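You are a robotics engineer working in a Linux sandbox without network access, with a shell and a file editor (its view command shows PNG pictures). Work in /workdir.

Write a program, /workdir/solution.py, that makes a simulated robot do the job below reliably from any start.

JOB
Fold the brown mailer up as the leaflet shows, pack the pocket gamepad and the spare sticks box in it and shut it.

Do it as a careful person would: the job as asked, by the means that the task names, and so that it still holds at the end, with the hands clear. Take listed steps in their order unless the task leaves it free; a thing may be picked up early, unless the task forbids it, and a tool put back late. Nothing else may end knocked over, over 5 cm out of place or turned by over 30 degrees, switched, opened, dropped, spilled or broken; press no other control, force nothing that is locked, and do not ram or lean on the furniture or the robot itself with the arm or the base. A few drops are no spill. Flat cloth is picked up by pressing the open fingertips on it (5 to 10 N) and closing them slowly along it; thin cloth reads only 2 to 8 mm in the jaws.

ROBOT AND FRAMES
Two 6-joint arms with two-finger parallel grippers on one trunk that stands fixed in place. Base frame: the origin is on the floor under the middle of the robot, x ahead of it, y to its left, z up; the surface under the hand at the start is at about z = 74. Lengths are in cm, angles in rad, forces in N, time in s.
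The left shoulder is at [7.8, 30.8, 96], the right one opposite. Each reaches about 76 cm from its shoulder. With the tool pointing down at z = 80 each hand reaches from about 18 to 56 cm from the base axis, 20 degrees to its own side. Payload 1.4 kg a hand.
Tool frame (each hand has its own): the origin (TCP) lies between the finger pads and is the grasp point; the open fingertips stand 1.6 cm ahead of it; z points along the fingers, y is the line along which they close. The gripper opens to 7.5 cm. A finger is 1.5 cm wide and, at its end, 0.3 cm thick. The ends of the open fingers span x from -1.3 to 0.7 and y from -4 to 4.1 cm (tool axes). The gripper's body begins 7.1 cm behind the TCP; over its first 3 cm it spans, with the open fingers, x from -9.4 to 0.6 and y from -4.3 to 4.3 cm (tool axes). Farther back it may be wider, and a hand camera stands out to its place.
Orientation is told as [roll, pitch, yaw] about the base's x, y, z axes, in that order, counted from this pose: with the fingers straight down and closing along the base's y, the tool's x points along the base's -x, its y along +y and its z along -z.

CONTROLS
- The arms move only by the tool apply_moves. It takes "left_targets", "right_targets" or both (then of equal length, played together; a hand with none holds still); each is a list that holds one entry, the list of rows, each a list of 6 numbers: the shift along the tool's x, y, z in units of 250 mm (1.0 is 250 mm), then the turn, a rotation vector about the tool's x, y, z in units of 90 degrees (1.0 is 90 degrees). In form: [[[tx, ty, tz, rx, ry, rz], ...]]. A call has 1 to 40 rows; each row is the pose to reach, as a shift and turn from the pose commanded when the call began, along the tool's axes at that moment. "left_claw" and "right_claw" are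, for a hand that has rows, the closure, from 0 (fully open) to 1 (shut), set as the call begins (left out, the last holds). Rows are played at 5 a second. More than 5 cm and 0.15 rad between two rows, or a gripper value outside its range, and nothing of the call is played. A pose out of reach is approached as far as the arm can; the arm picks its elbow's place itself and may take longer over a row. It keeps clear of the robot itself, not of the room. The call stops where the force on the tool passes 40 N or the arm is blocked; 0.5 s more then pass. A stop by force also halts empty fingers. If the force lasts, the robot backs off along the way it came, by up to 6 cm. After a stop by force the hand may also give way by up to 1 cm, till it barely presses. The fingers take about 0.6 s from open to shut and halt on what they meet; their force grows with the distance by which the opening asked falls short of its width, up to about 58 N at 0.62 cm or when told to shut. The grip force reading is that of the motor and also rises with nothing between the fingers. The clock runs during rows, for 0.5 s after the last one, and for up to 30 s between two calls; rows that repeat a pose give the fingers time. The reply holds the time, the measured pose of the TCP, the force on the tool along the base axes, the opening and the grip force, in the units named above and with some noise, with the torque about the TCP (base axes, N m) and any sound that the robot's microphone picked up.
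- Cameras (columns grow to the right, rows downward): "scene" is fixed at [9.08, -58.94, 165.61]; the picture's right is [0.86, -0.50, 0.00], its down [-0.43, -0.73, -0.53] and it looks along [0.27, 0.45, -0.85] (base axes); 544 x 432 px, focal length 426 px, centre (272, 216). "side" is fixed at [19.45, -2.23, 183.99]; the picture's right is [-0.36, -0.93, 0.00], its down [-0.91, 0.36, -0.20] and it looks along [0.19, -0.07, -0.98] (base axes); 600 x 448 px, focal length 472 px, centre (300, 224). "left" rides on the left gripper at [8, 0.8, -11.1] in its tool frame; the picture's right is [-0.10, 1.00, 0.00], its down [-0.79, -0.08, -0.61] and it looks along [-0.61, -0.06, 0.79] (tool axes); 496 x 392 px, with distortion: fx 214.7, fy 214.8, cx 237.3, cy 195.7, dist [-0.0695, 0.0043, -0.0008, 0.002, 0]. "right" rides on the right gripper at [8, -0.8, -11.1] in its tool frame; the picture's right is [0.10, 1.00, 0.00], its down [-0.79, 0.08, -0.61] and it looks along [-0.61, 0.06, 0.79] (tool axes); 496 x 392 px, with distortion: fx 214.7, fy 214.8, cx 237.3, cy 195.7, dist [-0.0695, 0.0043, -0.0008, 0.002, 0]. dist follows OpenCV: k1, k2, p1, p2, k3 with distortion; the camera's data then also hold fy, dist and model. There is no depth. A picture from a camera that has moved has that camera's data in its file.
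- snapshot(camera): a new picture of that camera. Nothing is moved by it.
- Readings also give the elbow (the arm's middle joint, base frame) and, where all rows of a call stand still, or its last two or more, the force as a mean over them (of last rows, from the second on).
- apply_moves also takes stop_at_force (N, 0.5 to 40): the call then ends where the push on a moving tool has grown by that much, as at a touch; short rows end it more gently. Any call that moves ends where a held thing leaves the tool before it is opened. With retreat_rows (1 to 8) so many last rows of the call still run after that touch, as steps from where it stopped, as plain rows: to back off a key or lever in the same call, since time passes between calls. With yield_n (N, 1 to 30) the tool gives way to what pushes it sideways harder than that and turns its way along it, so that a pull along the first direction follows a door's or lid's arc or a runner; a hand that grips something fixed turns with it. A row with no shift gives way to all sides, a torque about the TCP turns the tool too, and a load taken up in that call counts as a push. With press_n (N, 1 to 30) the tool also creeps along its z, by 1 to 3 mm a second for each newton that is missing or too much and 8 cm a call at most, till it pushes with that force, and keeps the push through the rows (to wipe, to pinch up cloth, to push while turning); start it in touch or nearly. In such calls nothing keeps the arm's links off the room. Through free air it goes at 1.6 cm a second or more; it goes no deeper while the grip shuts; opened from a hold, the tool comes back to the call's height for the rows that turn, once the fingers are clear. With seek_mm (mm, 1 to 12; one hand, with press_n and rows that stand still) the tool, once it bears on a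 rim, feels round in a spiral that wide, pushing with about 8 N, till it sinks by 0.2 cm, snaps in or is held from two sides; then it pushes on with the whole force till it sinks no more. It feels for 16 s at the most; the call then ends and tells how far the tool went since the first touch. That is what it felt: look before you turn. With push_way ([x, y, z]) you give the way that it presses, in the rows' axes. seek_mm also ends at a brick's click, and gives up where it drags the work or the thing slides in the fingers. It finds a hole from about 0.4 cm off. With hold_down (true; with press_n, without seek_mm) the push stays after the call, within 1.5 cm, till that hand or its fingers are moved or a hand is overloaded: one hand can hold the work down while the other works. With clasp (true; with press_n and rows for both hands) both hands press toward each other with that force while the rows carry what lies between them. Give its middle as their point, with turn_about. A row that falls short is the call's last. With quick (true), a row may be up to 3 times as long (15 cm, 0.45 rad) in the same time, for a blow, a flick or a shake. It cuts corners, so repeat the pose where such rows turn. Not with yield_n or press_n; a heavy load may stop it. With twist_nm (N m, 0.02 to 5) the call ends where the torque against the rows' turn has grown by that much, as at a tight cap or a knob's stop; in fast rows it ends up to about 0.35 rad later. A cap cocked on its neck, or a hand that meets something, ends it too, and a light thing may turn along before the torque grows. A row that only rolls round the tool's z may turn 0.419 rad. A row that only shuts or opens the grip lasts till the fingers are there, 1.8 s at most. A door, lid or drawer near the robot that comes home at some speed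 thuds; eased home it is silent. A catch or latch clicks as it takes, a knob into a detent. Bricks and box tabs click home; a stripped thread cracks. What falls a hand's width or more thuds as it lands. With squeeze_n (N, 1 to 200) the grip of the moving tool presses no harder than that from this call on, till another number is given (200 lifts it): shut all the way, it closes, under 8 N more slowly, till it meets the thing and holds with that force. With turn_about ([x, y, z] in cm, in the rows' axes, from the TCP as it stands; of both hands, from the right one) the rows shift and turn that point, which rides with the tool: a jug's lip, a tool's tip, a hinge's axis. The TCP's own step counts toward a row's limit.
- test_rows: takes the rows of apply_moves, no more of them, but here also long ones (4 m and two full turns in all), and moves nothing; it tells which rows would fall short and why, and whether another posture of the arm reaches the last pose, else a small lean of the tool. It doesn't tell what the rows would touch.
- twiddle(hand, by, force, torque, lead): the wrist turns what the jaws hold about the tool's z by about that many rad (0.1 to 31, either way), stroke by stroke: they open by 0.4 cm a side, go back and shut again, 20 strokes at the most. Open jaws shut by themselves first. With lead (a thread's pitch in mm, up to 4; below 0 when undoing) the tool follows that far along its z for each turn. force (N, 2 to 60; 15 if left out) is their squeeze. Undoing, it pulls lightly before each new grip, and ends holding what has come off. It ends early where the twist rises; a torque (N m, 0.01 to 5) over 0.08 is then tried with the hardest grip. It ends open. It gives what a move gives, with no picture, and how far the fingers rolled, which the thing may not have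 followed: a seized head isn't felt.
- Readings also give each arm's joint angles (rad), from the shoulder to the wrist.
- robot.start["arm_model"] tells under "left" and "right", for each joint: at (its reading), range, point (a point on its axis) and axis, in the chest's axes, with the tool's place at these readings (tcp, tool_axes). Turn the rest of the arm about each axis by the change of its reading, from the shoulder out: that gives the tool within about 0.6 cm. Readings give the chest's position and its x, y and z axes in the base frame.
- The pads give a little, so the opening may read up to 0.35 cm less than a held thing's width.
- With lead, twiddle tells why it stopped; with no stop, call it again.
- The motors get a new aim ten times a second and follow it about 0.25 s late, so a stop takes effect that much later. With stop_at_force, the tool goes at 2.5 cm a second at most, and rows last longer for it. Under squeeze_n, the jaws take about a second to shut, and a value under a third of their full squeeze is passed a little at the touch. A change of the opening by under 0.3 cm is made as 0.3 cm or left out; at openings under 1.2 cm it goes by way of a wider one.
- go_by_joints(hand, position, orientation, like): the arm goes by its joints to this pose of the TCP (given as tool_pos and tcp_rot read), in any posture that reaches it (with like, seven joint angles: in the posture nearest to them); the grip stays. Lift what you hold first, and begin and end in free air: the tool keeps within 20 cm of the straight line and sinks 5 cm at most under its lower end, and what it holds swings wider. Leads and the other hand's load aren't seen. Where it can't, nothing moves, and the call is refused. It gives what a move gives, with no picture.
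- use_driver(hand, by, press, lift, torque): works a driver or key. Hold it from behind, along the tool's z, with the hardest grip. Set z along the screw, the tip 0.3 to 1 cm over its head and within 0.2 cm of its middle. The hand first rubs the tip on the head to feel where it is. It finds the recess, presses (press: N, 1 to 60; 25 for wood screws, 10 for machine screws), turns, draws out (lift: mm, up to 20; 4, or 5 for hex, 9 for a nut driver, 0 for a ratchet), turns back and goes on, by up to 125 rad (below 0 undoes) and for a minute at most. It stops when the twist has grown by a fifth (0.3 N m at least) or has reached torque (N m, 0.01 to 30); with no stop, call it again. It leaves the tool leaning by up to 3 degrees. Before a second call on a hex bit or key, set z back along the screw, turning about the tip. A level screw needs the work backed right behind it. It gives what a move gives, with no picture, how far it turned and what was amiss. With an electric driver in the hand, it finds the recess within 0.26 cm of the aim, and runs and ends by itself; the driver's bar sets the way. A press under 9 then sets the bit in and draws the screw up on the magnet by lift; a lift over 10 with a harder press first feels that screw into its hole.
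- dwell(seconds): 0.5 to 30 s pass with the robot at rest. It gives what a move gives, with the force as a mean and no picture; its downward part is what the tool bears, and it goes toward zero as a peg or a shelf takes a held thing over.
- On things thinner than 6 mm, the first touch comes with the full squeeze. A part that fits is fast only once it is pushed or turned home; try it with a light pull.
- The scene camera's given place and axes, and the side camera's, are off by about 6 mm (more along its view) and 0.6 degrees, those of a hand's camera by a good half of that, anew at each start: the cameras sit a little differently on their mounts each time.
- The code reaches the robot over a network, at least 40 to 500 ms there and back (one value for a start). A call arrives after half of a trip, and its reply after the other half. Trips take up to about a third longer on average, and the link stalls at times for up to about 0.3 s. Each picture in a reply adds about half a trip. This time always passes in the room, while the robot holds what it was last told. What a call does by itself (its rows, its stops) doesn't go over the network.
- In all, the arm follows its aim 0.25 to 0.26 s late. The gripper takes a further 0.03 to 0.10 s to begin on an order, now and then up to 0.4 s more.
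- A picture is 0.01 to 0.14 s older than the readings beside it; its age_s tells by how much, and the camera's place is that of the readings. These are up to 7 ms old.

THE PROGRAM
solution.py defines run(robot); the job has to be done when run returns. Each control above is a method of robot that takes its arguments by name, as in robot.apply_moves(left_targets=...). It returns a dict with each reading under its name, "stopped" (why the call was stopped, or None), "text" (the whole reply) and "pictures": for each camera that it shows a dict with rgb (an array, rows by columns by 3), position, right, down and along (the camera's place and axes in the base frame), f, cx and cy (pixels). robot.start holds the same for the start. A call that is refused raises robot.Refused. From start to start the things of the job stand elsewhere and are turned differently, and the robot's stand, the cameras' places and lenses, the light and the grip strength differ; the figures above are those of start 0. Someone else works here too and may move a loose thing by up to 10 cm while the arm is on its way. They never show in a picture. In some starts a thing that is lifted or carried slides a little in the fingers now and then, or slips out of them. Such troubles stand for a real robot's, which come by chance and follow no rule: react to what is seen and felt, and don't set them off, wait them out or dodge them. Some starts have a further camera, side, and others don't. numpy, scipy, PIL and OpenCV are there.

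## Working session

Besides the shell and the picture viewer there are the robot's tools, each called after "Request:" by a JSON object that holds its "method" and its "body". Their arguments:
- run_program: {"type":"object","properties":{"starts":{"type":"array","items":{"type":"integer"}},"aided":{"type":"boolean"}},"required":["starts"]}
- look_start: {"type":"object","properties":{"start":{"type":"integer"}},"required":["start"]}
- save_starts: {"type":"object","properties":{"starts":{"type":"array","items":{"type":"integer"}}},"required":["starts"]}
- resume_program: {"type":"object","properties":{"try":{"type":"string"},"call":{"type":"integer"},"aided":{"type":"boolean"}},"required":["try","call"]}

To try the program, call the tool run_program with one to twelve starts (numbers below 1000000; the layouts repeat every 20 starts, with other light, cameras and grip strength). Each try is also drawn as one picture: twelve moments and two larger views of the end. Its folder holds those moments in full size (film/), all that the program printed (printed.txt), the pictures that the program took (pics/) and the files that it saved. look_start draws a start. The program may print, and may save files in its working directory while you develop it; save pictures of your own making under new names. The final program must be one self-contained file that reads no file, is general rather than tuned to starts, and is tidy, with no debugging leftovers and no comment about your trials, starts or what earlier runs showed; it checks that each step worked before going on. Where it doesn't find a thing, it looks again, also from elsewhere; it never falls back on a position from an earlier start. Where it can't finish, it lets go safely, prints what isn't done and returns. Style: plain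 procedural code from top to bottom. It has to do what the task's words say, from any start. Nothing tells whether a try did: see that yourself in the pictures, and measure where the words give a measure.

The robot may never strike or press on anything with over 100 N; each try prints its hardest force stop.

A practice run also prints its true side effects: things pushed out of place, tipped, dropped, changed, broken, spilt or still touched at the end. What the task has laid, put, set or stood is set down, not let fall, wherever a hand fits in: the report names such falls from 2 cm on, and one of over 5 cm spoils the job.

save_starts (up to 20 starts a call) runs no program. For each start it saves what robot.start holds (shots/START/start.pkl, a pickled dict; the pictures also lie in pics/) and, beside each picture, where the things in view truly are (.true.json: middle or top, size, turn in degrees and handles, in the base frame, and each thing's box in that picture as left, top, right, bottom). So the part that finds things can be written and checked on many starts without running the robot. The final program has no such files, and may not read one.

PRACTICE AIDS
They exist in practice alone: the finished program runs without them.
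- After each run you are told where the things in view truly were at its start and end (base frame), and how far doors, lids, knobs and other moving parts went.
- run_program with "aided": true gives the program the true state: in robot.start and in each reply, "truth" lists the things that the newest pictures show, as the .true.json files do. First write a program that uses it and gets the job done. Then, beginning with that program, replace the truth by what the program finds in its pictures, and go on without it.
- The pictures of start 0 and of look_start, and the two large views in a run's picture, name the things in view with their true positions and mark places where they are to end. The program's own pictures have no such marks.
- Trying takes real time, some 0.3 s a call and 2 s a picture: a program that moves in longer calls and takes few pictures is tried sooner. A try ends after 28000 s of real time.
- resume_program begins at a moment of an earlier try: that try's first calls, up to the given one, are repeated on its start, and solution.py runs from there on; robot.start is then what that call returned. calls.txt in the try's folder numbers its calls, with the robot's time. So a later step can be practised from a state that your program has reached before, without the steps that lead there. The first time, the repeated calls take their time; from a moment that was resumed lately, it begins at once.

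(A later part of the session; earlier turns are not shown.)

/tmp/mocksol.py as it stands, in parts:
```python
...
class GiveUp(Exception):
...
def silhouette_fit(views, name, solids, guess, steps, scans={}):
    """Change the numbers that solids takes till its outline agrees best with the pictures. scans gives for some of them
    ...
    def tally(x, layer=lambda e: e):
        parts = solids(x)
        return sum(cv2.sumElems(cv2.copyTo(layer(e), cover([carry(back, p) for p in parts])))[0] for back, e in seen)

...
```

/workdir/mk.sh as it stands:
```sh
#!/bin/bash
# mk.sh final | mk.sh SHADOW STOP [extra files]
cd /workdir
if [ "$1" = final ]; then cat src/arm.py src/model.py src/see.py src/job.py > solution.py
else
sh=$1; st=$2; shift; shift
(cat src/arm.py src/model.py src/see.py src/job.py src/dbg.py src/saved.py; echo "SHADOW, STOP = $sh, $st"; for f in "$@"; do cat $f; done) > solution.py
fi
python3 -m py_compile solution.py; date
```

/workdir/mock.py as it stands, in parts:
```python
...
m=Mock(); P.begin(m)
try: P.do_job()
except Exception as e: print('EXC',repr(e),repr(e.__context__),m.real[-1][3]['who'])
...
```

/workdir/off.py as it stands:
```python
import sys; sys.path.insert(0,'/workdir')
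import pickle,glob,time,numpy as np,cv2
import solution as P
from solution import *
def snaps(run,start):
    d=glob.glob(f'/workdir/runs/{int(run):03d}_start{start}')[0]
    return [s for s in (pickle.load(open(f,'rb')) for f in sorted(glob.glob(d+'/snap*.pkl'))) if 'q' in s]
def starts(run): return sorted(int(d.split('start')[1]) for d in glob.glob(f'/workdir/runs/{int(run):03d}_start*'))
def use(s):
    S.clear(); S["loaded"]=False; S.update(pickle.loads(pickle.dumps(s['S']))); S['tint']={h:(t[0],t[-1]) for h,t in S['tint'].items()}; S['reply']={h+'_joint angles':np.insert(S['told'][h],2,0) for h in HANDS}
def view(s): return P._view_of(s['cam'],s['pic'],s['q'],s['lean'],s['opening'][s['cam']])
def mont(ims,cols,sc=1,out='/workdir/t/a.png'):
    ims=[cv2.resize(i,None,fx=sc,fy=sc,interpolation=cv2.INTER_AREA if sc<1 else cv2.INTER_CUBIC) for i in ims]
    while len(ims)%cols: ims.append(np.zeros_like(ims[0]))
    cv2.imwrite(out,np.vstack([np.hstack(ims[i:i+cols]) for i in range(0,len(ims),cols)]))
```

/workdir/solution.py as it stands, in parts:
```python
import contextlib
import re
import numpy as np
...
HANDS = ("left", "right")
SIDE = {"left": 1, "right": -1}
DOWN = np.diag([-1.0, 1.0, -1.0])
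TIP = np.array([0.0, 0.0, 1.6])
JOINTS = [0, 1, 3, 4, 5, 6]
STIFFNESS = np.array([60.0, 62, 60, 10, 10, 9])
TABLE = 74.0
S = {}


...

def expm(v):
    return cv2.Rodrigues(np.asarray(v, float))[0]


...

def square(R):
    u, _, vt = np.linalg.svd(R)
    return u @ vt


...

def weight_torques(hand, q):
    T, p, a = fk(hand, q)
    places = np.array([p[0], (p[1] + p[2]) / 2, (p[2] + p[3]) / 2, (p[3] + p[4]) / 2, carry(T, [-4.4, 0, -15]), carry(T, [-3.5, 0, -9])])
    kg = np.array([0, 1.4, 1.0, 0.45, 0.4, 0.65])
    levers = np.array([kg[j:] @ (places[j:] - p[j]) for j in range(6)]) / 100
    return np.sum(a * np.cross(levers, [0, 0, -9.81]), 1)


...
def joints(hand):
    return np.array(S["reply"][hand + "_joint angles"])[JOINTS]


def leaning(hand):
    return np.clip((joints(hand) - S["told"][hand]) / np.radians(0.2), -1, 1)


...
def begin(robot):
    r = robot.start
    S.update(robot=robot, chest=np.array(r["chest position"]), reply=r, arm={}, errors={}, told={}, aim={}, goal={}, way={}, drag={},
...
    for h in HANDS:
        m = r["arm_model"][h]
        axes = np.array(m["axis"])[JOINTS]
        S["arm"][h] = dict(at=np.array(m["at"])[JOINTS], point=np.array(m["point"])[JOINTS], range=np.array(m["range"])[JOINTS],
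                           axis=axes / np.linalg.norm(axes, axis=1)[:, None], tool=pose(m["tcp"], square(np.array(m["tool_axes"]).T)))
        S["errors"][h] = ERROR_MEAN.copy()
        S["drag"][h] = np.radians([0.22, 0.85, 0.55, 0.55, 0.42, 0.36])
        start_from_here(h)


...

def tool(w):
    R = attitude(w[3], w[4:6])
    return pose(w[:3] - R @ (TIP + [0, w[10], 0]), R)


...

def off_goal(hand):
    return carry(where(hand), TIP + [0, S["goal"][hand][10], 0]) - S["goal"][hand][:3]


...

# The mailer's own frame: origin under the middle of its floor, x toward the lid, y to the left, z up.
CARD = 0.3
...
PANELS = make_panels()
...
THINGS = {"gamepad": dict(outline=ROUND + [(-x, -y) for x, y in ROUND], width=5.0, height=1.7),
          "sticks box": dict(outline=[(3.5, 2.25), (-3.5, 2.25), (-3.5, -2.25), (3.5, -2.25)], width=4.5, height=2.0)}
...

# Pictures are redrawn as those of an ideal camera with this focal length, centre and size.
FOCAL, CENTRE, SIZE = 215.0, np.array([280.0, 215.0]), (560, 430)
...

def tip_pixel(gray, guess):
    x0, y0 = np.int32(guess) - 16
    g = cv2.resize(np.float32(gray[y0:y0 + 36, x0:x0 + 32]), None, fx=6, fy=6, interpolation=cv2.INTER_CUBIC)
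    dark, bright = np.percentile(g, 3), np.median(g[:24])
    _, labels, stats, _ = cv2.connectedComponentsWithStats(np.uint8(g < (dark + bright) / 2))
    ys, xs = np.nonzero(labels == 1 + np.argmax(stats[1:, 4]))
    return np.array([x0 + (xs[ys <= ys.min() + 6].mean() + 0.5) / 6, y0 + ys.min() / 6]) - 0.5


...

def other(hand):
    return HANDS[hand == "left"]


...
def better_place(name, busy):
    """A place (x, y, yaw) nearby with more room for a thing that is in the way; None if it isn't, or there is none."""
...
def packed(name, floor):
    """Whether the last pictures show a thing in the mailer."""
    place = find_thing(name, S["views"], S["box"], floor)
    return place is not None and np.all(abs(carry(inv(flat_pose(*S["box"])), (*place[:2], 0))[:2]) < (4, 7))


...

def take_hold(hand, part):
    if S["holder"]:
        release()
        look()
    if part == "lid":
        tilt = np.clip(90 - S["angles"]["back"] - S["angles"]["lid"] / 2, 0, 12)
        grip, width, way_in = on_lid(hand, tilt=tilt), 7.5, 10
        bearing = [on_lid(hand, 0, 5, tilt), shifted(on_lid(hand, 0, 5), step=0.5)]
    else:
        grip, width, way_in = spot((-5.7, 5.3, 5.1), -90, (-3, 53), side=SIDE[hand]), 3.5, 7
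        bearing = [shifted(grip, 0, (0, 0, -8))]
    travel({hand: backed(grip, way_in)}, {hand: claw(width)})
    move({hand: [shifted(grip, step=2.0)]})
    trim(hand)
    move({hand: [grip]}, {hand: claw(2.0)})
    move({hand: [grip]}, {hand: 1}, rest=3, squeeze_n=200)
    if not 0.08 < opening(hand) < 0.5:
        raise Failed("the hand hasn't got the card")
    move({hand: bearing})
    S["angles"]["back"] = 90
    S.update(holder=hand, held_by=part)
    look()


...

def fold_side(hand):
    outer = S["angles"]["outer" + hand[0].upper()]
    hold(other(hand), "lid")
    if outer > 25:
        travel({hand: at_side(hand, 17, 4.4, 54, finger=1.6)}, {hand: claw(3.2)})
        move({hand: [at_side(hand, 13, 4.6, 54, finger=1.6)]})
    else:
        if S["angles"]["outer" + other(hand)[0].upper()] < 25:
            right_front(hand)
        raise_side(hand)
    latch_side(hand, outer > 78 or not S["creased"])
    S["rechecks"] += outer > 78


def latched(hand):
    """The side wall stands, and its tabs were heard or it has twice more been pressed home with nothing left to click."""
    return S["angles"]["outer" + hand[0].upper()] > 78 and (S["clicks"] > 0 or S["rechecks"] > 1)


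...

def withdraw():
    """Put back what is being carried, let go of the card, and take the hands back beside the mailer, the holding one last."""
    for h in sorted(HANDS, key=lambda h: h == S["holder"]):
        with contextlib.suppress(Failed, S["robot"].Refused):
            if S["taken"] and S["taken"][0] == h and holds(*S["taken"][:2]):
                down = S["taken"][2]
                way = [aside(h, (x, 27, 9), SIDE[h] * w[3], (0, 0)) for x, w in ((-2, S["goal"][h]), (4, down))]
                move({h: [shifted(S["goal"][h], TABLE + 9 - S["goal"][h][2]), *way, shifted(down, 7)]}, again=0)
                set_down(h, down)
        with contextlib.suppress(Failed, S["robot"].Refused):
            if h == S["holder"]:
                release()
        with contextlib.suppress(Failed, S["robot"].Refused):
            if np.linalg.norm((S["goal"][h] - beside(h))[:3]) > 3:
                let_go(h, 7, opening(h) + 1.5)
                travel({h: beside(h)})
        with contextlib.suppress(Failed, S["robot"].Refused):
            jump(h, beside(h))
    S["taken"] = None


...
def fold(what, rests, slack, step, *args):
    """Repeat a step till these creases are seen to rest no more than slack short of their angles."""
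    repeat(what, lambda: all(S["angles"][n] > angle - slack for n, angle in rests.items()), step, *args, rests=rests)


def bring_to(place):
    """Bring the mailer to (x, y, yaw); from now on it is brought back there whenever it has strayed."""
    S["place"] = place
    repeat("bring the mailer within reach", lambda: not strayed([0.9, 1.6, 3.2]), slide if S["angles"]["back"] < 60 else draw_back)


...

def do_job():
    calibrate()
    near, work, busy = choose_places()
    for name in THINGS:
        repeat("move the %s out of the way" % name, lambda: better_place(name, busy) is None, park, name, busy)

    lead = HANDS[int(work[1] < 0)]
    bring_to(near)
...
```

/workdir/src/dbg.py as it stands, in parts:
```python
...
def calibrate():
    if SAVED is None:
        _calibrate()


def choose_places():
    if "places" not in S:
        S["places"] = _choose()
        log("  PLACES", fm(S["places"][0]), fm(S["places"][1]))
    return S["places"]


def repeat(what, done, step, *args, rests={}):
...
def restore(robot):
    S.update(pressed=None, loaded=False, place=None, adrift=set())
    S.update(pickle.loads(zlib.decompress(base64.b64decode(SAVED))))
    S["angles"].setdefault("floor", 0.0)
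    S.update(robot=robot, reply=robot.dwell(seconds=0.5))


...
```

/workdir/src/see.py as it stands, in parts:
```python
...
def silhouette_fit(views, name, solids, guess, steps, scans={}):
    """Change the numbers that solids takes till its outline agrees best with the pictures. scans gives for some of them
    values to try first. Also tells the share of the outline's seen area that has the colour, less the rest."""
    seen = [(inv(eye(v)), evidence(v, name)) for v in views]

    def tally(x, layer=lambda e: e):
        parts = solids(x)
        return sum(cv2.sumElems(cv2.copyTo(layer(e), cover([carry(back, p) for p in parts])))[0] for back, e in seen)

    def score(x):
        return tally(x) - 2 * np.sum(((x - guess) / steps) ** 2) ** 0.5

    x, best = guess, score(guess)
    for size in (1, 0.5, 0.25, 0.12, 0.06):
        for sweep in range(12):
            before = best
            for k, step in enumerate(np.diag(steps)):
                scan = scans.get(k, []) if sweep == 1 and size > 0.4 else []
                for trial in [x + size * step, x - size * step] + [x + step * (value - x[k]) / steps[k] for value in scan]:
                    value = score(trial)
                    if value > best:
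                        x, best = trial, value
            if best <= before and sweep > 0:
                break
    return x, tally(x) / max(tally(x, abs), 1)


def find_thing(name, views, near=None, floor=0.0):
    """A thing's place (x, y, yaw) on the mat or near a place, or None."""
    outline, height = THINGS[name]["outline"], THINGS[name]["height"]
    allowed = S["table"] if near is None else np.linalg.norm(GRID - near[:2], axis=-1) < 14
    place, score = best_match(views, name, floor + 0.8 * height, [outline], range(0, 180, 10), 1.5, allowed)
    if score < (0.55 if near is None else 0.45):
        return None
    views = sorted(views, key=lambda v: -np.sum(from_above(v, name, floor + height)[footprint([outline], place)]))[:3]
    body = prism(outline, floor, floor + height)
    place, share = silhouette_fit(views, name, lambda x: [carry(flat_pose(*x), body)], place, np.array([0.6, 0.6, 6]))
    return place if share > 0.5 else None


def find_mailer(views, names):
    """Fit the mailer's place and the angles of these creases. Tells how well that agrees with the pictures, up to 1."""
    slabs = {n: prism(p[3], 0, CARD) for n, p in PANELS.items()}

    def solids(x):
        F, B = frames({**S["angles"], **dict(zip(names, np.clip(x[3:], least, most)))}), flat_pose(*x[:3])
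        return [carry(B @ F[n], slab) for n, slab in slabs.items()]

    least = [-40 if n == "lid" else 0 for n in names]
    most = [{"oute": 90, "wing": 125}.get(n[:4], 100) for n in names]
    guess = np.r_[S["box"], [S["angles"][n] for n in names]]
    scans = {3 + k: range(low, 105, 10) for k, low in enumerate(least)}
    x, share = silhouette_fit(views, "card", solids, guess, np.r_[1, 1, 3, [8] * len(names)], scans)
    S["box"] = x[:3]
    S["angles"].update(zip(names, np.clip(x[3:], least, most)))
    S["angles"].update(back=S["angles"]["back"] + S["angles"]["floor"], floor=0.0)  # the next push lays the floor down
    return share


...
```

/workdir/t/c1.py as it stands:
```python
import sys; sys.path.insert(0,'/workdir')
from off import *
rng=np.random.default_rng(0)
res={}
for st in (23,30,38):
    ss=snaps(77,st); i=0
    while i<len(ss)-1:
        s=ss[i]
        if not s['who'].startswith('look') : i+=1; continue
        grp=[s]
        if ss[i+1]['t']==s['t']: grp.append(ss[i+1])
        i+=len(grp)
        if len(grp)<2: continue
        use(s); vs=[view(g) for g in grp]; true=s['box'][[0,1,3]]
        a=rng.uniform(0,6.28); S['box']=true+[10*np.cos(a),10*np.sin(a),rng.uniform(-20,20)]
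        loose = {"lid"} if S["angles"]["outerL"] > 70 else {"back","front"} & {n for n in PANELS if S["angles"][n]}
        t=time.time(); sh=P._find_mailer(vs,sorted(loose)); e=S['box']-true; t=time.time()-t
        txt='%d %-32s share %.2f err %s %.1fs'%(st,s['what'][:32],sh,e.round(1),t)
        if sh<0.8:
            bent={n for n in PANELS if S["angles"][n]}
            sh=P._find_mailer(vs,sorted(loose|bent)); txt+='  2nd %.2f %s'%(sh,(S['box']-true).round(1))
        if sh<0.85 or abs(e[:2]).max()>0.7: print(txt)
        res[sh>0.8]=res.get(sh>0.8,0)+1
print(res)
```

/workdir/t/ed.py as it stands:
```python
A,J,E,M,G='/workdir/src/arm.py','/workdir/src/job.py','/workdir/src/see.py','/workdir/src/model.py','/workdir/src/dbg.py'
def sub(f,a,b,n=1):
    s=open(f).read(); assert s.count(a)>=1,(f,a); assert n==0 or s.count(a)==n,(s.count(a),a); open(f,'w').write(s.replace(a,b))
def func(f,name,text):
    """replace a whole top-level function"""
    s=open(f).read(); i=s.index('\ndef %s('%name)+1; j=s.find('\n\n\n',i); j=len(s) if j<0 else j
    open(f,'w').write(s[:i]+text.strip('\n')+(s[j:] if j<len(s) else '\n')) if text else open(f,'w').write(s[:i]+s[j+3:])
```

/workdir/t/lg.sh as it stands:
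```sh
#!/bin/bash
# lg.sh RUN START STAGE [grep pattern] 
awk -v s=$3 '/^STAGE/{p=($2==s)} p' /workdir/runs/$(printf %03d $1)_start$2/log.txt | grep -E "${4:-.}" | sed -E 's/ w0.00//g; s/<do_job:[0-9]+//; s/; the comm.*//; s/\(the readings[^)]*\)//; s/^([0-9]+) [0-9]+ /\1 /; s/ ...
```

```bash
cd /workdir; cat > t/e1.py <<'E'
exec(open('/workdir/t/ed.py').read())
sub(E,'''    x, share = silhouette_fit(views, "card", solids, guess, np.r_[1, 1, 3, [8] * len(names)], scans)
''','''    steps = np.r_[1, 1, 3, [8] * len(names)]
    x, share, area = silhouette_fit(views, "card", solids, guess, steps, scans)
    if share < 0.85 or np.any(abs(x - guess)[:3] > (4, 4, 10)):  # it has been moved, so try all round
        shifts = [np.r_[dx, dy, turn, [0] * len(names)] for dx in (-5, 5) for dy in (-5, 5) for turn in (-15, 15)]
        fits = [silhouette_fit(views, "card", solids, guess + shift, steps, scans) for shift in shifts]
        x, share, area = max([(x, share, 1.02 * area)] + fits, key=lambda fit: fit[2])
''')
sub(E,"    return x, tally(x) / max(tally(x, abs), 1)\n","    return x, tally(x) / max(tally(x, abs), 1), tally(x)\n")
sub(E,"place, share = silhouette_fit(","place, share, _ = silhouette_fit(")
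sub(E,'''Also tells the share of the outline's seen area that has the colour, less the rest."""''','''Also tells how much of the outline's seen area has the colour, less the rest: as a share and in pixels."""''')
E
python3 t/e1.py; ./mk.sh 0 99; sed -i 's/for st in (23,30,38)/for st in (23,30,38,21,26,32)/' t/c1.py; python3 t/c1.py
```

```text
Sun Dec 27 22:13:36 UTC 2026
30 pack the sticks box              share 0.84 err [0.2 0.1 0.1] 1.6s
30 fold the lid's left wing         share 0.83 err [0.1 0.3 0.5] 1.5s
21 pack the sticks box              share 0.83 err [-0.1  0.1  1.6] 1.4s
21 fold the lid's right wing        share 0.83 err [0.1 0.  0.2] 1.7s
26 pack the sticks box              share 0.83 err [ 0.  -0.1  0.2] 1.4s
26 fold the lid's right wing        share 0.83 err [ 0.  -0.3 -0.4] 1.8s
32 pack the sticks box              share 0.84 err [0.2 0.1 0.3] 1.4s
{True: 110}
```

```bash
cd /workdir; ./mk.sh final; python3 -m pyflakes solution.py 2>&1 | head; python3 - <<'E'
import ast,re
s=open('/workdir/solution.py').read(); t=ast.parse(s)
for n in t.body:
    names=[n.name] if isinstance(n,(ast.FunctionDef,ast.ClassDef)) else [x.id for tt in getattr(n,'targets',[]) for x in ast.walk(tt) if isinstance(x,ast.Name)]
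    for k in names:
        c=len(re.findall(r'\b%s\b'%k,s))
        if c<2: print('unused',k)
print([ (k,len(re.findall(r'S\["%s"\]'%k,s))) for k in sorted(set(re.findall(r'S\["(\w+)"\]',s)))])
print(len(s.split('\n')), max(map(len,s.split('\n'))))
print([n.name for n in t.body if isinstance(n,ast.FunctionDef) and not ast.get_docstring(n)])
E
```

```text
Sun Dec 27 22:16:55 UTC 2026
python3.13: No module named pyflakes
unused read_pose
unused run
[('adrift', 3), ('aim', 3), ('angles', 21), ('arm', 5), ('box', 33), ('chest', 2), ('clicks', 3), ('creased', 2), ('drag', 4), ('errors', 7), ('free', 5), ('goal', 20), ('held_by', 2), ('holder', 10), ('loaded', 2), ('mat', 9), ('mount', 5), ('place', 7), ('rechecks', 2), ('reply', 11), ('robot', 10), ('table', 3), ('taken', 8), ('tint', 3), ('told', 6), ('trim', 8), ('tuck', 1), ('views', 8), ('way', 3)]
1403 145
['expm', 'rotvec', 'rot', 'pose', 'inv', 'carry', 'square', 'read_pose', 'weight_torques', 'joint_errors', 'foot_error', 'joints', 'leaning', 'begin', 'attitude', 'tool', 'turn_and_lean', 'flat_pose', 'off_goal', 'claw', 'opening', 'dirs', 'prism', 'project', 'sample', 'ramp', 'distance_to', 'widened', 'tip_pixel', 'other', 'lift_off', 'holds', 'park', 'take_hold', 'strayed', 'draw_back', 'fold_ears', 'fold_side', 'do_job', 'run']
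```

```bash
cd /workdir; cat > t/e1.py <<'E'
exec(open('/workdir/t/ed.py').read())
func(A,'read_pose','')
sub(A,'import contextlib\n','''"""Fold the brown mailer up, pack the pocket gamepad and the spare sticks box in it and shut it.

The parts, from top to bottom: moving the arms, the shape of the mailer, seeing with the hand cameras, the single steps, and
the job. Lengths are in cm, forces in N, and angles in degrees, but for those of the joints.
"""
import contextlib
''')
sub(A,'''DOWN = np.diag([-1.0, 1.0, -1.0])
TIP = np.array([0.0, 0.0, 1.6])
JOINTS = [0, 1, 3, 4, 5, 6]
STIFFNESS = np.array([60.0, 62, 60, 10, 10, 9])
TABLE = 74.0
S = {}
''','''DOWN = np.diag([-1.0, 1.0, -1.0])  # the tool's axes with the fingers straight down
TIP = np.array([0.0, 0.0, 1.6])  # the point between the fingertips, in the tool's frame
JOINTS = [0, 1, 3, 4, 5, 6]  # the readings of the joints that move
STIFFNESS = np.array([60.0, 62, 60, 10, 10, 9])  # of their motors, in N m per rad
TABLE = 74.0
S = {}  # all that is known about the robot and the work; see begin
''')
sub(A,'''def expm(v):''','''# ---- Moving the arms ----

def expm(v):''')
sub(A,'''def square(R):
''','''def square(R):
    """The rotation nearest to a matrix."""
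''')
sub(A,'''def weight_torques(hand, q):
''','''def weight_torques(hand, q):
    """What the arm's own weight puts on each joint, in N m."""
''')
sub(A,'''def leaning(hand):
''','''def leaning(hand):
    """The side of its backlash that each joint is on, from -1 to 1."""
''')
sub(A,'''    r = robot.start
    S.update(robot=robot, chest=np.array(r["chest position"]), reply=r, arm={}, errors={}, told={}, aim={}, goal={}, way={}, drag={},
             trim={}, mount={}, tint={h: (-0.42, 125.0) for h in HANDS}, angles=dict.fromkeys(PANELS, 0.0), box=np.zeros(3),
             adrift=set(), clicks=0, loaded=False, place=None, holder=None, held_by=None, taken=None)
''','''    r = robot.start
    S.update(
        robot=robot, reply=r, chest=np.array(r["chest position"]),
        arm={}, errors={}, drag={},  # for each hand: the ideal arm, its errors, and how far friction holds each joint back
        goal={}, trim={}, adrift=set(),  # its last waypoint, the shift added to it, and whether it was stopped on its way
        aim={}, way={}, told={},  # the joint angles for that waypoint, the way they last turned, and what they were told
        mount={}, tint=dict.fromkeys(HANDS, (-0.42, 125.0)),  # its camera's pose on the tool, and how that shows the blue mat
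        box=np.zeros(3), place=None, angles=dict.fromkeys(PANELS, 0.0),  # the mailer's (x, y, yaw), where it belongs, its creases
        holder=None, held_by=None, taken=None,  # the hand that holds the mailer, the part that it holds, and what is being carried
        clicks=0, loaded=False)
''')
sub(A,'''def tool(w):
''','''def tool(w):
    """The tool's pose at a waypoint."""
''')
sub(A,'''def off_goal(hand):
''','''def off_goal(hand):
    """How far the fingertips truly are from their waypoint."""
''')
sub(M,'''# The mailer's own frame:''','''# ---- The mailer and the things ----

# The mailer's own frame:''')
sub(E,'''# Pictures are redrawn''','''# ---- Seeing ----

# Pictures are redrawn''')
sub(E,'''def tip_pixel(gray, guess):
''','''def tip_pixel(gray, guess):
    """Where the end of a dark finger shows, near a guess."""
''')
sub(J,'''def other(hand):''','''# ---- The single steps ----

def other(hand):''')
sub(J,'''def take_hold(hand, part):
''','''def take_hold(hand, part):
    """Pinch the edge of the lid or of the front wall, bear down on it, and look where that leaves the mailer."""
''')
sub(J,'''def fold_side(hand):
''','''def fold_side(hand):
    """Raise a side wall, unless it is partly up already, and roll its inner wall over the ears."""
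''')
sub(J,'''def withdraw():''','''# ---- The job ----

def withdraw():''')
s=open(J).read(); i=s.index('def do_job():')
open(J,'w').write(s[:i]+'''def fold_up():
    calibrate()
    near, work, busy = choose_places()
    for name in THINGS:
        repeat("move the %s out of the way" % name, lambda: better_place(name, busy) is None, park, name, busy)

    lead = HANDS[int(work[1] < 0)]
    bring_to(near)
    fold("lift the back wall", dict(back=9.5), 5.5, crack, lead, (11.62, 11.3), 1, 33)
    fold("raise the lid", dict(back=43), 12, raise_back, lead, 100, 1)
    bring_to(work)
    fold("lift the front wall", dict(front=25), 5, crack, lead, (-11.95, 5), -1, 42)
    fold("fold the front wall up", dict(front=84), 8, raise_front, lead)
    fold("fold the back wall up", dict(back=80), 8, raise_back, lead, 147, 10)
    for hand, k in (("right", "R"), ("left", "L")):
        fold("fold the %s ears in" % hand, {"back" + k: 87, "front" + k: 87}, 17, fold_ears, hand)
    for hand, k in (("left", "L"), ("right", "R")):
        S.update(clicks=0, rechecks=0, creased=False)
        repeat("latch the %s side wall" % hand, lambda: latched(hand), fold_side, hand,
               rests=dict.fromkeys(("front", "outer" + k, "top" + k, "inner" + k), 90))
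    repeat("let go of the lid", lambda: not S["holder"], release)


def pack():
    S["loaded"], floor = True, CARD
    for name, thing in THINGS.items():
        repeat("pack the " + name, lambda: packed(name, floor), put_in, name, floor)
        floor += thing["height"]


def shut():
    S["place"] = None
    lead = HANDS[int(S["box"][1] < 0)]
    for hand in (other(lead), lead):
        fold("fold the lid's %s wing" % hand, {"wing" + hand[0].upper(): 92}, 14, fold_wing, hand)
    fold("fold the tuck", dict(tuck=59, lid=-17), 20, fold_tuck, lead)
    fold("shut the lid", dict(lid=91, tuck=90), 6, shut_lid, lead)


def run(robot):
    begin(robot)
    to_do = ["fold the mailer up", "pack it", "shut it"]
    try:
        for part in (fold_up, pack, shut):
            part()
            to_do.pop(0)
        print("The mailer is folded, packed and shut.")
    except Exception as why:
        print("Stopped: %s. Still to do: %s." % (why, ", ".join(to_do)))
        withdraw()
''')
E
python3 t/e1.py; sed -i 's/try: P.do_job()/try: P.fold_up(); P.pack(); P.shut()/; s/'"'do_job'"'/'"'fold_up','pack','shut'"'/' mock.py; sed -i 's/S.update(pressed=None, loaded/S.update(loaded/' src/dbg.py; sed -i 's/s\/<do_job:\[0-9\]+\/\/;/s\/<(do_job|fold_up|pack|shut):[0-9]+\/\/;/' t/lg.sh; ./mk.sh final; python3 mock.py 9 2>&1 | tail -5; sed -n 1,45p solution.py
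```

```text
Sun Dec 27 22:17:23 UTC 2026
layout 9 mock: time 733 calls 340
  NEAR set_down:887<put_in:929 right card 0.6 j6 tuck
  NEAR set_down:891<put_in:929 right card 0.6 j6 tuck
  NEAR set_down:892<put_in:929 left card 0.7 f1-1 front
  NEAR travel:745<release:1080<shut_lid:1309 right card 0.5 plate tuck
"""Fold the brown mailer up, pack the pocket gamepad and the spare sticks box in it and shut it.

The parts, from top to bottom: moving the arms, the shape of the mailer, seeing with the hand cameras, the single steps, and
the job. Lengths are in cm, forces in N, and angles in degrees, but for those of the joints.
"""
import contextlib
import re
import numpy as np
import cv2
from scipy.spatial.transform import Rotation

HANDS = ("left", "right")
SIDE = {"left": 1, "right": -1}
DOWN = np.diag([-1.0, 1.0, -1.0])  # the tool's axes with the fingers straight down
TIP = np.array([0.0, 0.0, 1.6])  # the point between the fingertips, in the tool's frame
JOINTS = [0, 1, 3, 4, 5, 6]  # the readings of the joints that move
STIFFNESS = np.array([60.0, 62, 60, 10, 10, 9])  # of their motors, in N m per rad
TABLE = 74.0
S = {}  # all that is known about the robot and the work; see begin


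class Failed(Exception):
    """A step went wrong, and may be tried again."""


class GiveUp(Exception):
    """The job can't be finished."""


# ---- Moving the arms ----

def expm(v):
    return cv2.Rodrigues(np.asarray(v, float))[0]


def rotvec(R):
    return Rotation.from_matrix(R).as_rotvec()


def rot(axis, deg):
    return expm(np.eye(3)["xyz".index(axis)] * np.radians(deg))


def pose(p=(0, 0, 0), R=np.eye(3)):
    T = np.eye(4)
```

Request:
{"method": "run_program", "body": {"starts": [116,120,141,162,183,204,225,246,267,288,309,330]}}

```text
start 116: the program ran to its end; ended at 665 s after 367 calls; force stops 1, the hardest at 40 N; side effects: none; picture: runs/078_start116/film.png
truly, at the start (base frame, cm): brown mailer middle [42.1, 11.4, 74.1], turned -109.0 degrees; pocket gamepad middle [57.1, 39.0, 74.8], turned -34.0 degrees; brown mailer inside top [42.5, 11.3, 74.3], turned -109.0 degrees; spare sticks box middle [58.3, -20.0, 75.0], turned -87.0 degrees; battery cell middle [56.3, -39.4, 74.9], turned -90.0 degrees; battery cell middle [60.3, -39.4, 74.9], turned -90.0 degrees; inner parts tray middle [61.5, -39.4, 74.4], turned -90.0 degrees; lower shell middle [58.0, -57.0, 75.8], turned -90.0 degrees; speaker middle [63.7, -39.4, 74.9], turned -90.0 degrees; brown mailer left front ear middle [37.9, 25.6, 74.1], turned to -0.0 degrees (shut 90.0, open 0.0); brown mailer right inner wall middle [35.5, -7.4, 74.1], turned to 0.0 degrees (shut 90.0, open 0.0); rumble motor middle [67.1, -42.0, 75.4], turned -90.0 degrees; rumble motor middle [67.1, -36.8, 75.4], turned -90.0 degrees; brown mailer left inner wall middle [48.7, 30.2, 74.1], turned to 0.0 degrees (shut 90.0, open 0.0); brown mailer right wall top middle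 [36.6, -4.2, 74.1], turned to 0.0 degrees (shut 90.0, open 0.0); brown mailer left wall top middle [47.6, 26.9, 74.1], turned to 0.0 degrees (shut 90.0, open 0.0)
truly, at the end (base frame, cm): brown mailer middle [39.0, 2.0, 74.1], turned -90.0 degrees; pocket gamepad middle [40.1, 3.9, 75.1], turned -89.0 degrees; brown mailer inside top [39.4, 2.0, 74.3], turned -90.0 degrees; spare sticks box middle [58.3, -20.0, 75.0], turned -87.0 degrees; brown mailer right lid wing middle [44.7, -9.0, 86.0], turned to 0.6 degrees (shut 90.0, open 0.0); brown mailer left lid wing middle [44.8, 13.0, 86.0], turned to 0.8 degrees (shut 90.0, open 0.0); brown mailer right wall top middle [38.9, -7.5, 80.5], turned to 80.8 degrees (shut 90.0, open 0.0); brown mailer left wall top middle [39.0, 11.6, 80.5], turned to 82.3 degrees (shut 90.0, open 0.0); brown mailer right outer wall middle [38.9, -7.8, 77.3], turned to 89.6 degrees (shut 90.0, open 0.0); brown mailer right front ear middle [35.8, -7.5, 77.2], turned to 89.5 degrees (shut 90.0, open 0.0); brown mailer right inner wall middle [38.9, -7.1, 77.5], turned to 98.5 degrees (shut 90.0, open 0.0); brown mailer left outer wall middle [39.0, 11.9, 77.3], turned to 89.6 degrees (shut 90.0, open 0.0); brown mailer right back ear middle [42.1, -7.5, 77.2], turned to 89.5 degrees (shut 90.0, open 0.0); brown mailer left front ear middle [35.9, 11.6, 77.2], turned to 89.5 degrees (shut 90.0, open 0.0); brown mailer left inner wall middle [39.0, 11.2, 77.4], turned to 97.0 degrees (shut 90.0, open 0.0); brown mailer left back ear middle [42.2, 11.5, 77.2], turned to 89.5 degrees (shut 90.0, open 0.0)
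truly, parts that move: brown mailer left front ear turns from 90 (shut) to 0 (open) degrees: -0 at the start, -28.9 to 147.8 on the way, 89.5 at the end; brown mailer right inner wall turns from 90 (shut) to 0 (open) degrees: 0 at the start, 0 to 108.6 on the way, 98.5 at the end; brown mailer left inner wall turns from 90 (shut) to 0 (open) degrees: 0 at the start, -0.1 to 112 on the way, 97 at the end; brown mailer right wall top turns from 90 (shut) to 0 (open) degrees: 0 at the start, -0.9 to 99.8 on the way, 80.8 at the end; brown mailer left wall top turns from 90 (shut) to 0 (open) degrees: 0 at the start, 0 to 98.5 on the way, 82.3 at the end; brown mailer right outer wall turns from 90 (shut) to 0 (open) degrees: -0 at the start, -0 to 90.5 on the way, 89.6 at the end; brown mailer right front ear turns from 90 (shut) to 0 (open) degrees: -0 at the start, -28.9 to 145.3 on the way, 89.5 at the end; brown mailer right back ear turns from 90 (shut) to 0 (open) degrees: 0 at the start, -6.4 to 157.7 on the way, 89.5 at the end
lift the front wall: stopped in row 3 (left hand): the force on the tool passed its limit at 40 N (the readings are from after the stop); the commanded pose is now the measured one; trying again
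pack the gamepad: stopped in row 22 (left hand): the held thing left the tool; the commanded pose is now the measured one; trying again
Stopped: the gamepad wasn't found. Still to do: pack it, shut it.

start 120: the program ran to its end; ended at 882 s after 461 calls; force stops 0; side effects: none; picture: runs/078_start120/film.png
truly, at the start (base frame, cm): brown mailer middle [34.0, -6.4, 74.1], turned -78.0 degrees; pocket gamepad middle [46.7, 14.8, 74.8], turned -161.0 degrees; brown mailer inside top [34.4, -6.3, 74.3], turned -78.0 degrees; spare sticks box middle [49.3, -37.7, 75.0], turned -107.0 degrees; brown mailer left outer wall middle [31.3, 6.3, 74.1], turned to -0.0 degrees (shut 90.0, open 0.0); brown mailer left front ear middle [23.0, 3.5, 74.1], turned to -0.0 degrees (shut 90.0, open 0.0); brown mailer left wall top middle [30.6, 9.7, 74.1], turned to 0.0 degrees (shut 90.0, open 0.0); brown mailer left inner wall middle [29.9, 13.1, 74.1], turned to 0.0 degrees (shut 90.0, open 0.0); brown mailer front wall middle [25.4, -8.2, 74.1], turned to 0.0 degrees (shut 90.0, open 0.0); brown mailer left back ear middle [40.0, 7.1, 74.1], turned to 0.0 degrees (shut 90.0, open 0.0); brown mailer back wall middle [42.6, -4.6, 74.1], turned to -0.0 degrees (shut 90.0, open 0.0); battery cell middle [46.3, -54.4, 74.9], turned -90.0 degrees; battery cell middle [50.3, -54.4, 74.9], turned -90.0 degrees; brown mailer left lid wing middle [48.8, 7.9, 74.1], turned to 0.0 degrees (shut 90.0, open 0.0); inner parts tray middle [51.5, -54.4, 74.4], turned -90.0 degrees; brown mailer right front ear middle [28.0, -20.0, 74.1], turned to -0.0 degrees (shut 90.0, open 0.0)
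truly, at the end (base frame, cm): brown mailer middle [38.7, -5.3, 74.1], turned -89.0 degrees; pocket gamepad middle [40.1, -5.2, 75.1], turned 92.0 degrees; brown mailer inside top [39.1, -5.3, 74.3], turned -89.0 degrees; spare sticks box middle [40.1, -6.4, 76.9], turned -88.0 degrees; brown mailer left wall top middle [38.6, 4.2, 80.5], turned to 82.4 degrees (shut 90.0, open 0.0); brown mailer right wall top middle [38.9, -14.9, 80.5], turned to 82.2 degrees (shut 90.0, open 0.0); brown mailer left outer wall middle [38.5, 4.5, 77.3], turned to 89.6 degrees (shut 90.0, open 0.0); brown mailer right outer wall middle [38.9, -15.2, 77.3], turned to 89.6 degrees (shut 90.0, open 0.0); brown mailer left front ear middle [35.4, 4.1, 77.2], turned to 89.5 degrees (shut 90.0, open 0.0); brown mailer left inner wall middle [38.6, 3.8, 77.4], turned to 96.9 degrees (shut 90.0, open 0.0); brown mailer left lid wing middle [38.7, 3.3, 77.9], turned to 91.6 degrees (shut 90.0, open 0.0); brown mailer right front ear middle [35.8, -14.9, 77.2], turned to 89.5 degrees (shut 90.0, open 0.0); brown mailer right inner wall middle [38.9, -14.5, 77.4], turned to 97.1 degrees (shut 90.0, open 0.0); brown mailer right lid wing middle [39.0, -13.9, 77.9], turned to 92.3 degrees (shut 90.0, open 0.0); brown mailer left back ear middle [41.6, 4.2, 77.1], turned to 89.5 degrees (shut 90.0, open 0.0); brown mailer right back ear middle [42.0, -14.8, 77.1], turned to 89.5 degrees (shut 90.0, open 0.0)
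truly, parts that move: brown mailer left outer wall turns from 90 (shut) to 0 (open) degrees: -0 at the start, -0.1 to 90.6 on the way, 89.6 at the end; brown mailer left front ear turns from 90 (shut) to 0 (open) degrees: -0 at the start, -27 to 149.7 on the way, 89.5 at the end; brown mailer left wall top turns from 90 (shut) to 0 (open) degrees: 0 at the start, -0.8 to 97.2 on the way, 82.4 at the end; brown mailer left inner wall turns from 90 (shut) to 0 (open) degrees: 0 at the start, 0 to 108.3 on the way, 96.9 at the end; brown mailer front wall turns from 90 (shut) to 0 (open) degrees: 0 at the start, 0 to 146.4 on the way, 89.2 at the end; brown mailer left back ear turns from 90 (shut) to 0 (open) degrees: 0 at the start, -6 to 157.4 on the way, 89.5 at the end; brown mailer back wall turns from 90 (shut) to 0 (open) degrees: -0 at the start, -0 to 93.8 on the way, 91.1 at the end; brown mailer left lid wing turns from 90 (shut) to 0 (open) degrees: 0 at the start, -2.6 to 166.4 on the way, 91.6 at the end
The mailer is folded, packed and shut.

start 141: the program ran to its end; ended at 862 s after 500 calls; force stops 0; side effects: none; picture: runs/078_start141/film.png
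truly, at the start (base frame, cm): brown mailer middle [38.1, -2.0, 74.1], turned -115.0 degrees; pocket gamepad middle [49.6, 25.4, 74.8], turned -104.0 degrees; brown mailer inside top [38.4, -2.2, 74.3], turned -115.0 degrees; spare sticks box middle [53.9, -32.0, 75.0], turned -121.0 degrees; battery cell middle [51.3, -49.4, 74.9], turned -90.0 degrees; battery cell middle [55.3, -49.4, 74.9], turned -90.0 degrees; inner parts tray middle [56.5, -49.4, 74.4], turned -90.0 degrees; lower shell middle [53.0, -67.0, 75.8], turned -90.0 degrees; speaker middle [58.7, -49.4, 74.9], turned -90.0 degrees; rumble motor middle [62.1, -52.0, 75.4], turned -90.0 degrees; rumble motor middle [62.1, -46.8, 75.4], turned -90.0 degrees; brown mailer right inner wall middle [29.6, -20.0, 74.1], turned to 0.0 degrees (shut 90.0, open 0.0); brown mailer left front ear middle [35.4, 12.5, 74.1], turned to -0.0 degrees (shut 90.0, open 0.0); brown mailer left inner wall middle [46.6, 16.0, 74.1], turned to 0.0 degrees (shut 90.0, open 0.0); direction pad middle [51.7, -81.9, 75.4], turned -90.0 degrees; brown mailer right wall top middle [31.1, -16.9, 74.1], turned to 0.0 degrees (shut 90.0, open 0.0)
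truly, at the end (base frame, cm): brown mailer middle [38.6, -3.8, 74.1], turned -90.0 degrees; pocket gamepad middle [39.8, -3.1, 75.1], turned -90.0 degrees; brown mailer inside top [39.0, -3.8, 74.3], turned -90.0 degrees; spare sticks box middle [39.7, -4.3, 77.0], turned -91.0 degrees; brown mailer left wall top middle [38.6, 5.8, 80.5], turned to 80.9 degrees (shut 90.0, open 0.0); brown mailer right wall top middle [38.6, -13.3, 80.5], turned to 81.1 degrees (shut 90.0, open 0.0); brown mailer left outer wall middle [38.6, 6.1, 77.3], turned to 89.6 degrees (shut 90.0, open 0.0); brown mailer left front ear middle [35.4, 5.8, 77.2], turned to 89.5 degrees (shut 90.0, open 0.0); brown mailer left inner wall middle [38.6, 5.4, 77.5], turned to 98.4 degrees (shut 90.0, open 0.0); brown mailer left lid wing middle [38.6, 4.9, 77.9], turned to 90.8 degrees (shut 90.0, open 0.0); brown mailer right outer wall middle [38.6, -13.6, 77.3], turned to 89.6 degrees (shut 90.0, open 0.0); brown mailer left back ear middle [41.6, 5.8, 77.1], turned to 89.5 degrees (shut 90.0, open 0.0); brown mailer right inner wall middle [38.6, -12.9, 77.5], turned to 98.1 degrees (shut 90.0, open 0.0); brown mailer right front ear middle [35.4, -13.3, 77.2], turned to 89.5 degrees (shut 90.0, open 0.0); brown mailer right lid wing middle [38.7, -12.4, 77.9], turned to 92.4 degrees (shut 90.0, open 0.0); brown mailer right back ear middle [41.7, -13.3, 77.1], turned to 89.5 degrees (shut 90.0, open 0.0)
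truly, parts that move: brown mailer right inner wall turns from 90 (shut) to 0 (open) degrees: 0 at the start, -0.1 to 110.3 on the way, 98.1 at the end; brown mailer left front ear turns from 90 (shut) to 0 (open) degrees: -0 at the start, -19.9 to 149.4 on the way, 89.5 at the end; brown mailer left inner wall turns from 90 (shut) to 0 (open) degrees: 0 at the start, 0 to 110.7 on the way, 98.4 at the end; brown mailer right wall top turns from 90 (shut) to 0 (open) degrees: 0 at the start, 0 to 98.4 on the way, 81.1 at the end; brown mailer left outer wall turns from 90 (shut) to 0 (open) degrees: -0 at the start, -0 to 90.6 on the way, 89.6 at the end; brown mailer left wall top turns from 90 (shut) to 0 (open) degrees: 0 at the start, -0.8 to 91.6 on the way, 80.9 at the end; brown mailer front wall turns from 90 (shut) to 0 (open) degrees: 0 at the start, 0 to 143.8 on the way, 89.2 at the end; brown mailer left back ear turns from 90 (shut) to 0 (open) degrees: 0 at the start, -6.4 to 155.2 on the way, 89.5 at the end
lift the back wall: out of reach, approached as far as the arm can: row 15 (row 15: the arm would meet the robot's body; short by 0.3 cm and 0.035 rad); trying again
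The mailer is folded, packed and shut.

start 162: the program ran to its end; ended at 816 s after 476 calls; force stops 0; side effects: none; picture: runs/078_start162/film.png
truly, at the start (base frame, cm): brown mailer middle [27.3, 9.7, 74.1], turned -103.0 degrees; pocket gamepad middle [41.6, 34.6, 74.8], turned 82.0 degrees; brown mailer inside top [27.6, 9.6, 74.3], turned -103.0 degrees; spare sticks box middle [40.7, -21.1, 75.0], turned -69.0 degrees; brown mailer right outer wall middle [24.4, -3.0, 74.1], turned to -0.0 degrees (shut 90.0, open 0.0); brown mailer right wall top middle [23.7, -6.4, 74.1], turned to 0.0 degrees (shut 90.0, open 0.0); brown mailer right back ear middle [33.1, -3.9, 74.1], turned to 0.0 degrees (shut 90.0, open 0.0); brown mailer right inner wall middle [22.9, -9.7, 74.1], turned to 0.0 degrees (shut 90.0, open 0.0); brown mailer right front ear middle [16.2, -0.1, 74.1], turned to -0.0 degrees (shut 90.0, open 0.0); brown mailer back wall middle [35.9, 7.8, 74.1], turned to -0.0 degrees (shut 90.0, open 0.0); brown mailer right lid wing middle [41.9, -4.8, 74.1], turned to 0.0 degrees (shut 90.0, open 0.0); brown mailer left wall top middle [30.8, 25.8, 74.1], turned to 0.0 degrees (shut 90.0, open 0.0); brown mailer left inner wall middle [31.6, 29.1, 74.1], turned to 0.0 degrees (shut 90.0, open 0.0); brown mailer left outer wall middle [30.1, 22.4, 74.1], turned to -0.0 degrees (shut 90.0, open 0.0); brown mailer front wall middle [18.7, 11.6, 74.1], turned to 0.0 degrees (shut 90.0, open 0.0); brown mailer left front ear middle [21.4, 23.3, 74.1], turned to -0.0 degrees (shut 90.0, open 0.0)
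truly, at the end (base frame, cm): brown mailer middle [39.1, 4.2, 74.1], turned -89.0 degrees; pocket gamepad middle [40.3, 5.0, 75.1], turned 93.0 degrees; spare sticks box middle [40.5, 3.3, 77.0], turned -92.0 degrees; brown mailer right wall top middle [39.4, -5.3, 80.5], turned to 83.2 degrees (shut 90.0, open 0.0); brown mailer left wall top middle [38.9, 13.8, 80.5], turned to 81.2 degrees (shut 90.0, open 0.0); brown mailer right outer wall middle [39.4, -5.6, 77.3], turned to 89.6 degrees (shut 90.0, open 0.0); brown mailer right front ear middle [36.2, -5.3, 77.2], turned to 89.5 degrees (shut 90.0, open 0.0); brown mailer right inner wall middle [39.4, -4.9, 77.4], turned to 96.1 degrees (shut 90.0, open 0.0); brown mailer right lid wing middle [39.4, -4.4, 77.9], turned to 90.5 degrees (shut 90.0, open 0.0); brown mailer left outer wall middle [38.9, 14.1, 77.3], turned to 89.6 degrees (shut 90.0, open 0.0); brown mailer left inner wall middle [38.9, 13.4, 77.5], turned to 98.0 degrees (shut 90.0, open 0.0); brown mailer left front ear middle [35.7, 13.7, 77.2], turned to 89.5 degrees (shut 90.0, open 0.0); brown mailer left lid wing middle [39.0, 12.9, 77.9], turned to 91.2 degrees (shut 90.0, open 0.0); brown mailer right back ear middle [42.4, -5.2, 77.1], turned to 89.5 degrees (shut 90.0, open 0.0); brown mailer left back ear middle [42.0, 13.8, 77.1], turned to 89.5 degrees (shut 90.0, open 0.0); duster middle [55.5, 35.8, 76.1], its own corners [[52.3, 32.1, 74.1], [59.0, 26.8, 74.1], [50.4, 30.6, 74.1], [62.3, 39.4, 74.1]], 18% lying open
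truly, parts that move: brown mailer right outer wall turns from 90 (shut) to 0 (open) degrees: -0 at the start, -0 to 90.7 on the way, 89.6 at the end; brown mailer right wall top turns from 90 (shut) to 0 (open) degrees: 0 at the start, -0.8 to 99.5 on the way, 83.2 at the end; brown mailer right back ear turns from 90 (shut) to 0 (open) degrees: 0 at the start, -6.2 to 153.9 on the way, 89.5 at the end; brown mailer right inner wall turns from 90 (shut) to 0 (open) degrees: 0 at the start, 0 to 106.1 on the way, 96.1 at the end; brown mailer right front ear turns from 90 (shut) to 0 (open) degrees: -0 at the start, -27.9 to 145.1 on the way, 89.5 at the end; brown mailer back wall turns from 90 (shut) to 0 (open) degrees: -0 at the start, -0 to 94.8 on the way, 91.2 at the end; brown mailer right lid wing turns from 90 (shut) to 0 (open) degrees: 0 at the start, -1.5 to 166.1 on the way, 90.5 at the end; brown mailer left wall top turns from 90 (shut) to 0 (open) degrees: 0 at the start, 0 to 96.6 on the way, 81.2 at the end
move the gamepad out of the way: stopped in row 4 (left hand): the held thing left the tool; the commanded pose is now the measured one; trying again
The mailer is folded, packed and shut.

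start 183: the program ran to its end; ended at 723 s after 437 calls; force stops 0; side effects: none; picture: runs/078_start183/film.png
truly, at the start (base frame, cm): brown mailer middle [32.8, -2.6, 74.1], turned -99.0 degrees; pocket gamepad middle [52.0, 27.9, 74.8], turned 0.0 degrees; brown mailer inside top [33.2, -2.6, 74.3], turned -99.0 degrees; spare sticks box middle [52.6, -31.2, 75.0], turned -73.0 degrees; brown mailer left outer wall middle [34.9, 10.3, 74.1], turned to -0.0 degrees (shut 90.0, open 0.0); brown mailer left wall top middle [35.5, 13.7, 74.1], turned to 0.0 degrees (shut 90.0, open 0.0); brown mailer left front ear middle [26.2, 10.7, 74.1], turned to -0.0 degrees (shut 90.0, open 0.0); brown mailer left inner wall middle [36.0, 17.1, 74.1], turned to 0.0 degrees (shut 90.0, open 0.0); brown mailer left back ear middle [43.3, 7.9, 74.1], turned to 0.0 degrees (shut 90.0, open 0.0); brown mailer front wall middle [24.1, -1.2, 74.1], turned to 0.0 degrees (shut 90.0, open 0.0); brown mailer back wall middle [41.5, -4.0, 74.1], turned to -0.0 degrees (shut 90.0, open 0.0); brown mailer left lid wing middle [51.8, 5.5, 74.1], turned to 0.0 degrees (shut 90.0, open 0.0); brown mailer lid middle [50.0, -5.4, 74.1], turned to -0.0 degrees (shut 90.0, open 0.0); brown mailer right front ear middle [22.3, -13.0, 74.1], turned to -0.0 degrees (shut 90.0, open 0.0); brown mailer right outer wall middle [30.7, -15.4, 74.1], turned to -0.0 degrees (shut 90.0, open 0.0); brown mailer right back ear middle [39.4, -15.8, 74.1], turned to 0.0 degrees (shut 90.0, open 0.0)
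truly, at the end (base frame, cm): brown mailer middle [39.4, -3.2, 74.1], turned -89.0 degrees; pocket gamepad middle [40.8, -2.2, 75.1], turned -87.0 degrees; brown mailer inside top [39.8, -3.1, 74.3], turned -89.0 degrees; spare sticks box middle [40.6, -3.7, 77.0], turned -88.0 degrees; brown mailer left wall top middle [39.1, 6.4, 80.5], turned to 81.3 degrees (shut 90.0, open 0.0); brown mailer right wall top middle [39.6, -12.7, 80.5], turned to 81.9 degrees (shut 90.0, open 0.0); brown mailer left outer wall middle [39.1, 6.7, 77.3], turned to 89.6 degrees (shut 90.0, open 0.0); brown mailer right outer wall middle [39.6, -13.0, 77.3], turned to 89.6 degrees (shut 90.0, open 0.0); brown mailer left front ear middle [36.0, 6.3, 77.2], turned to 89.5 degrees (shut 90.0, open 0.0); brown mailer left inner wall middle [39.1, 6.0, 77.5], turned to 98.0 degrees (shut 90.0, open 0.0); brown mailer right inner wall middle [39.6, -12.3, 77.4], turned to 97.4 degrees (shut 90.0, open 0.0); brown mailer left lid wing middle [39.3, 5.5, 77.9], turned to 90.8 degrees (shut 90.0, open 0.0); brown mailer right lid wing middle [39.7, -11.8, 77.9], turned to 91.2 degrees (shut 90.0, open 0.0); brown mailer right front ear middle [36.4, -12.7, 77.2], turned to 89.5 degrees (shut 90.0, open 0.0); brown mailer right back ear middle [42.7, -12.6, 77.1], turned to 89.5 degrees (shut 90.0, open 0.0); brown mailer left back ear middle [42.2, 6.4, 77.1], turned to 89.5 degrees (shut 90.0, open 0.0)
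truly, parts that move: brown mailer left outer wall turns from 90 (shut) to 0 (open) degrees: -0 at the start, -0 to 90.5 on the way, 89.6 at the end; brown mailer left wall top turns from 90 (shut) to 0 (open) degrees: 0 at the start, -0.9 to 97.5 on the way, 81.3 at the end; brown mailer left front ear turns from 90 (shut) to 0 (open) degrees: -0 at the start, -32.6 to 147.4 on the way, 89.5 at the end; brown mailer left inner wall turns from 90 (shut) to 0 (open) degrees: 0 at the start, 0 to 109.3 on the way, 98 at the end; brown mailer left back ear turns from 90 (shut) to 0 (open) degrees: 0 at the start, -5.8 to 154.6 on the way, 89.5 at the end; brown mailer front wall turns from 90 (shut) to 0 (open) degrees: 0 at the start, 0 to 148.4 on the way, 89.2 at the end; brown mailer back wall turns from 90 (shut) to 0 (open) degrees: -0 at the start, -0 to 94.4 on the way, 91.1 at the end; brown mailer left lid wing turns from 90 (shut) to 0 (open) degrees: 0 at the start, -2.1 to 167.1 on the way, 90.8 at the end
The mailer is folded, packed and shut.

start 204: the program ran to its end; ended at 965 s after 453 calls; force stops 0; side effects: none; picture: runs/078_start204/film.png
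truly, at the start (base frame, cm): brown mailer middle [36.5, 8.2, 74.1], turned -95.0 degrees; pocket gamepad middle [54.1, 38.7, 74.8], turned 122.0 degrees; brown mailer inside top [36.9, 8.1, 74.3], turned -95.0 degrees; spare sticks box middle [49.8, -18.0, 75.0], turned -78.0 degrees; battery cell middle [51.3, -39.4, 74.9], turned -90.0 degrees; lower shell middle [53.1, -57.0, 75.8], turned -90.0 degrees; battery cell middle [55.3, -39.4, 74.9], turned -90.0 degrees; inner parts tray middle [56.5, -39.4, 74.4], turned -90.0 degrees; speaker middle [58.7, -39.4, 74.9], turned -90.0 degrees; rumble motor middle [62.1, -42.0, 75.4], turned -90.0 degrees; rumble motor middle [62.1, -36.8, 75.4], turned -90.0 degrees; direction pad middle [51.7, -71.9, 75.4], turned -90.0 degrees; brown mailer left inner wall middle [38.3, 28.0, 74.1], turned to 0.0 degrees (shut 90.0, open 0.0); brown mailer left wall top middle [38.0, 24.6, 74.1], turned to 0.0 degrees (shut 90.0, open 0.0); menu key strip middle [57.7, -74.6, 75.4], turned -90.0 degrees; gamepad board middle [71.6, -40.5, 75.5], turned -90.0 degrees
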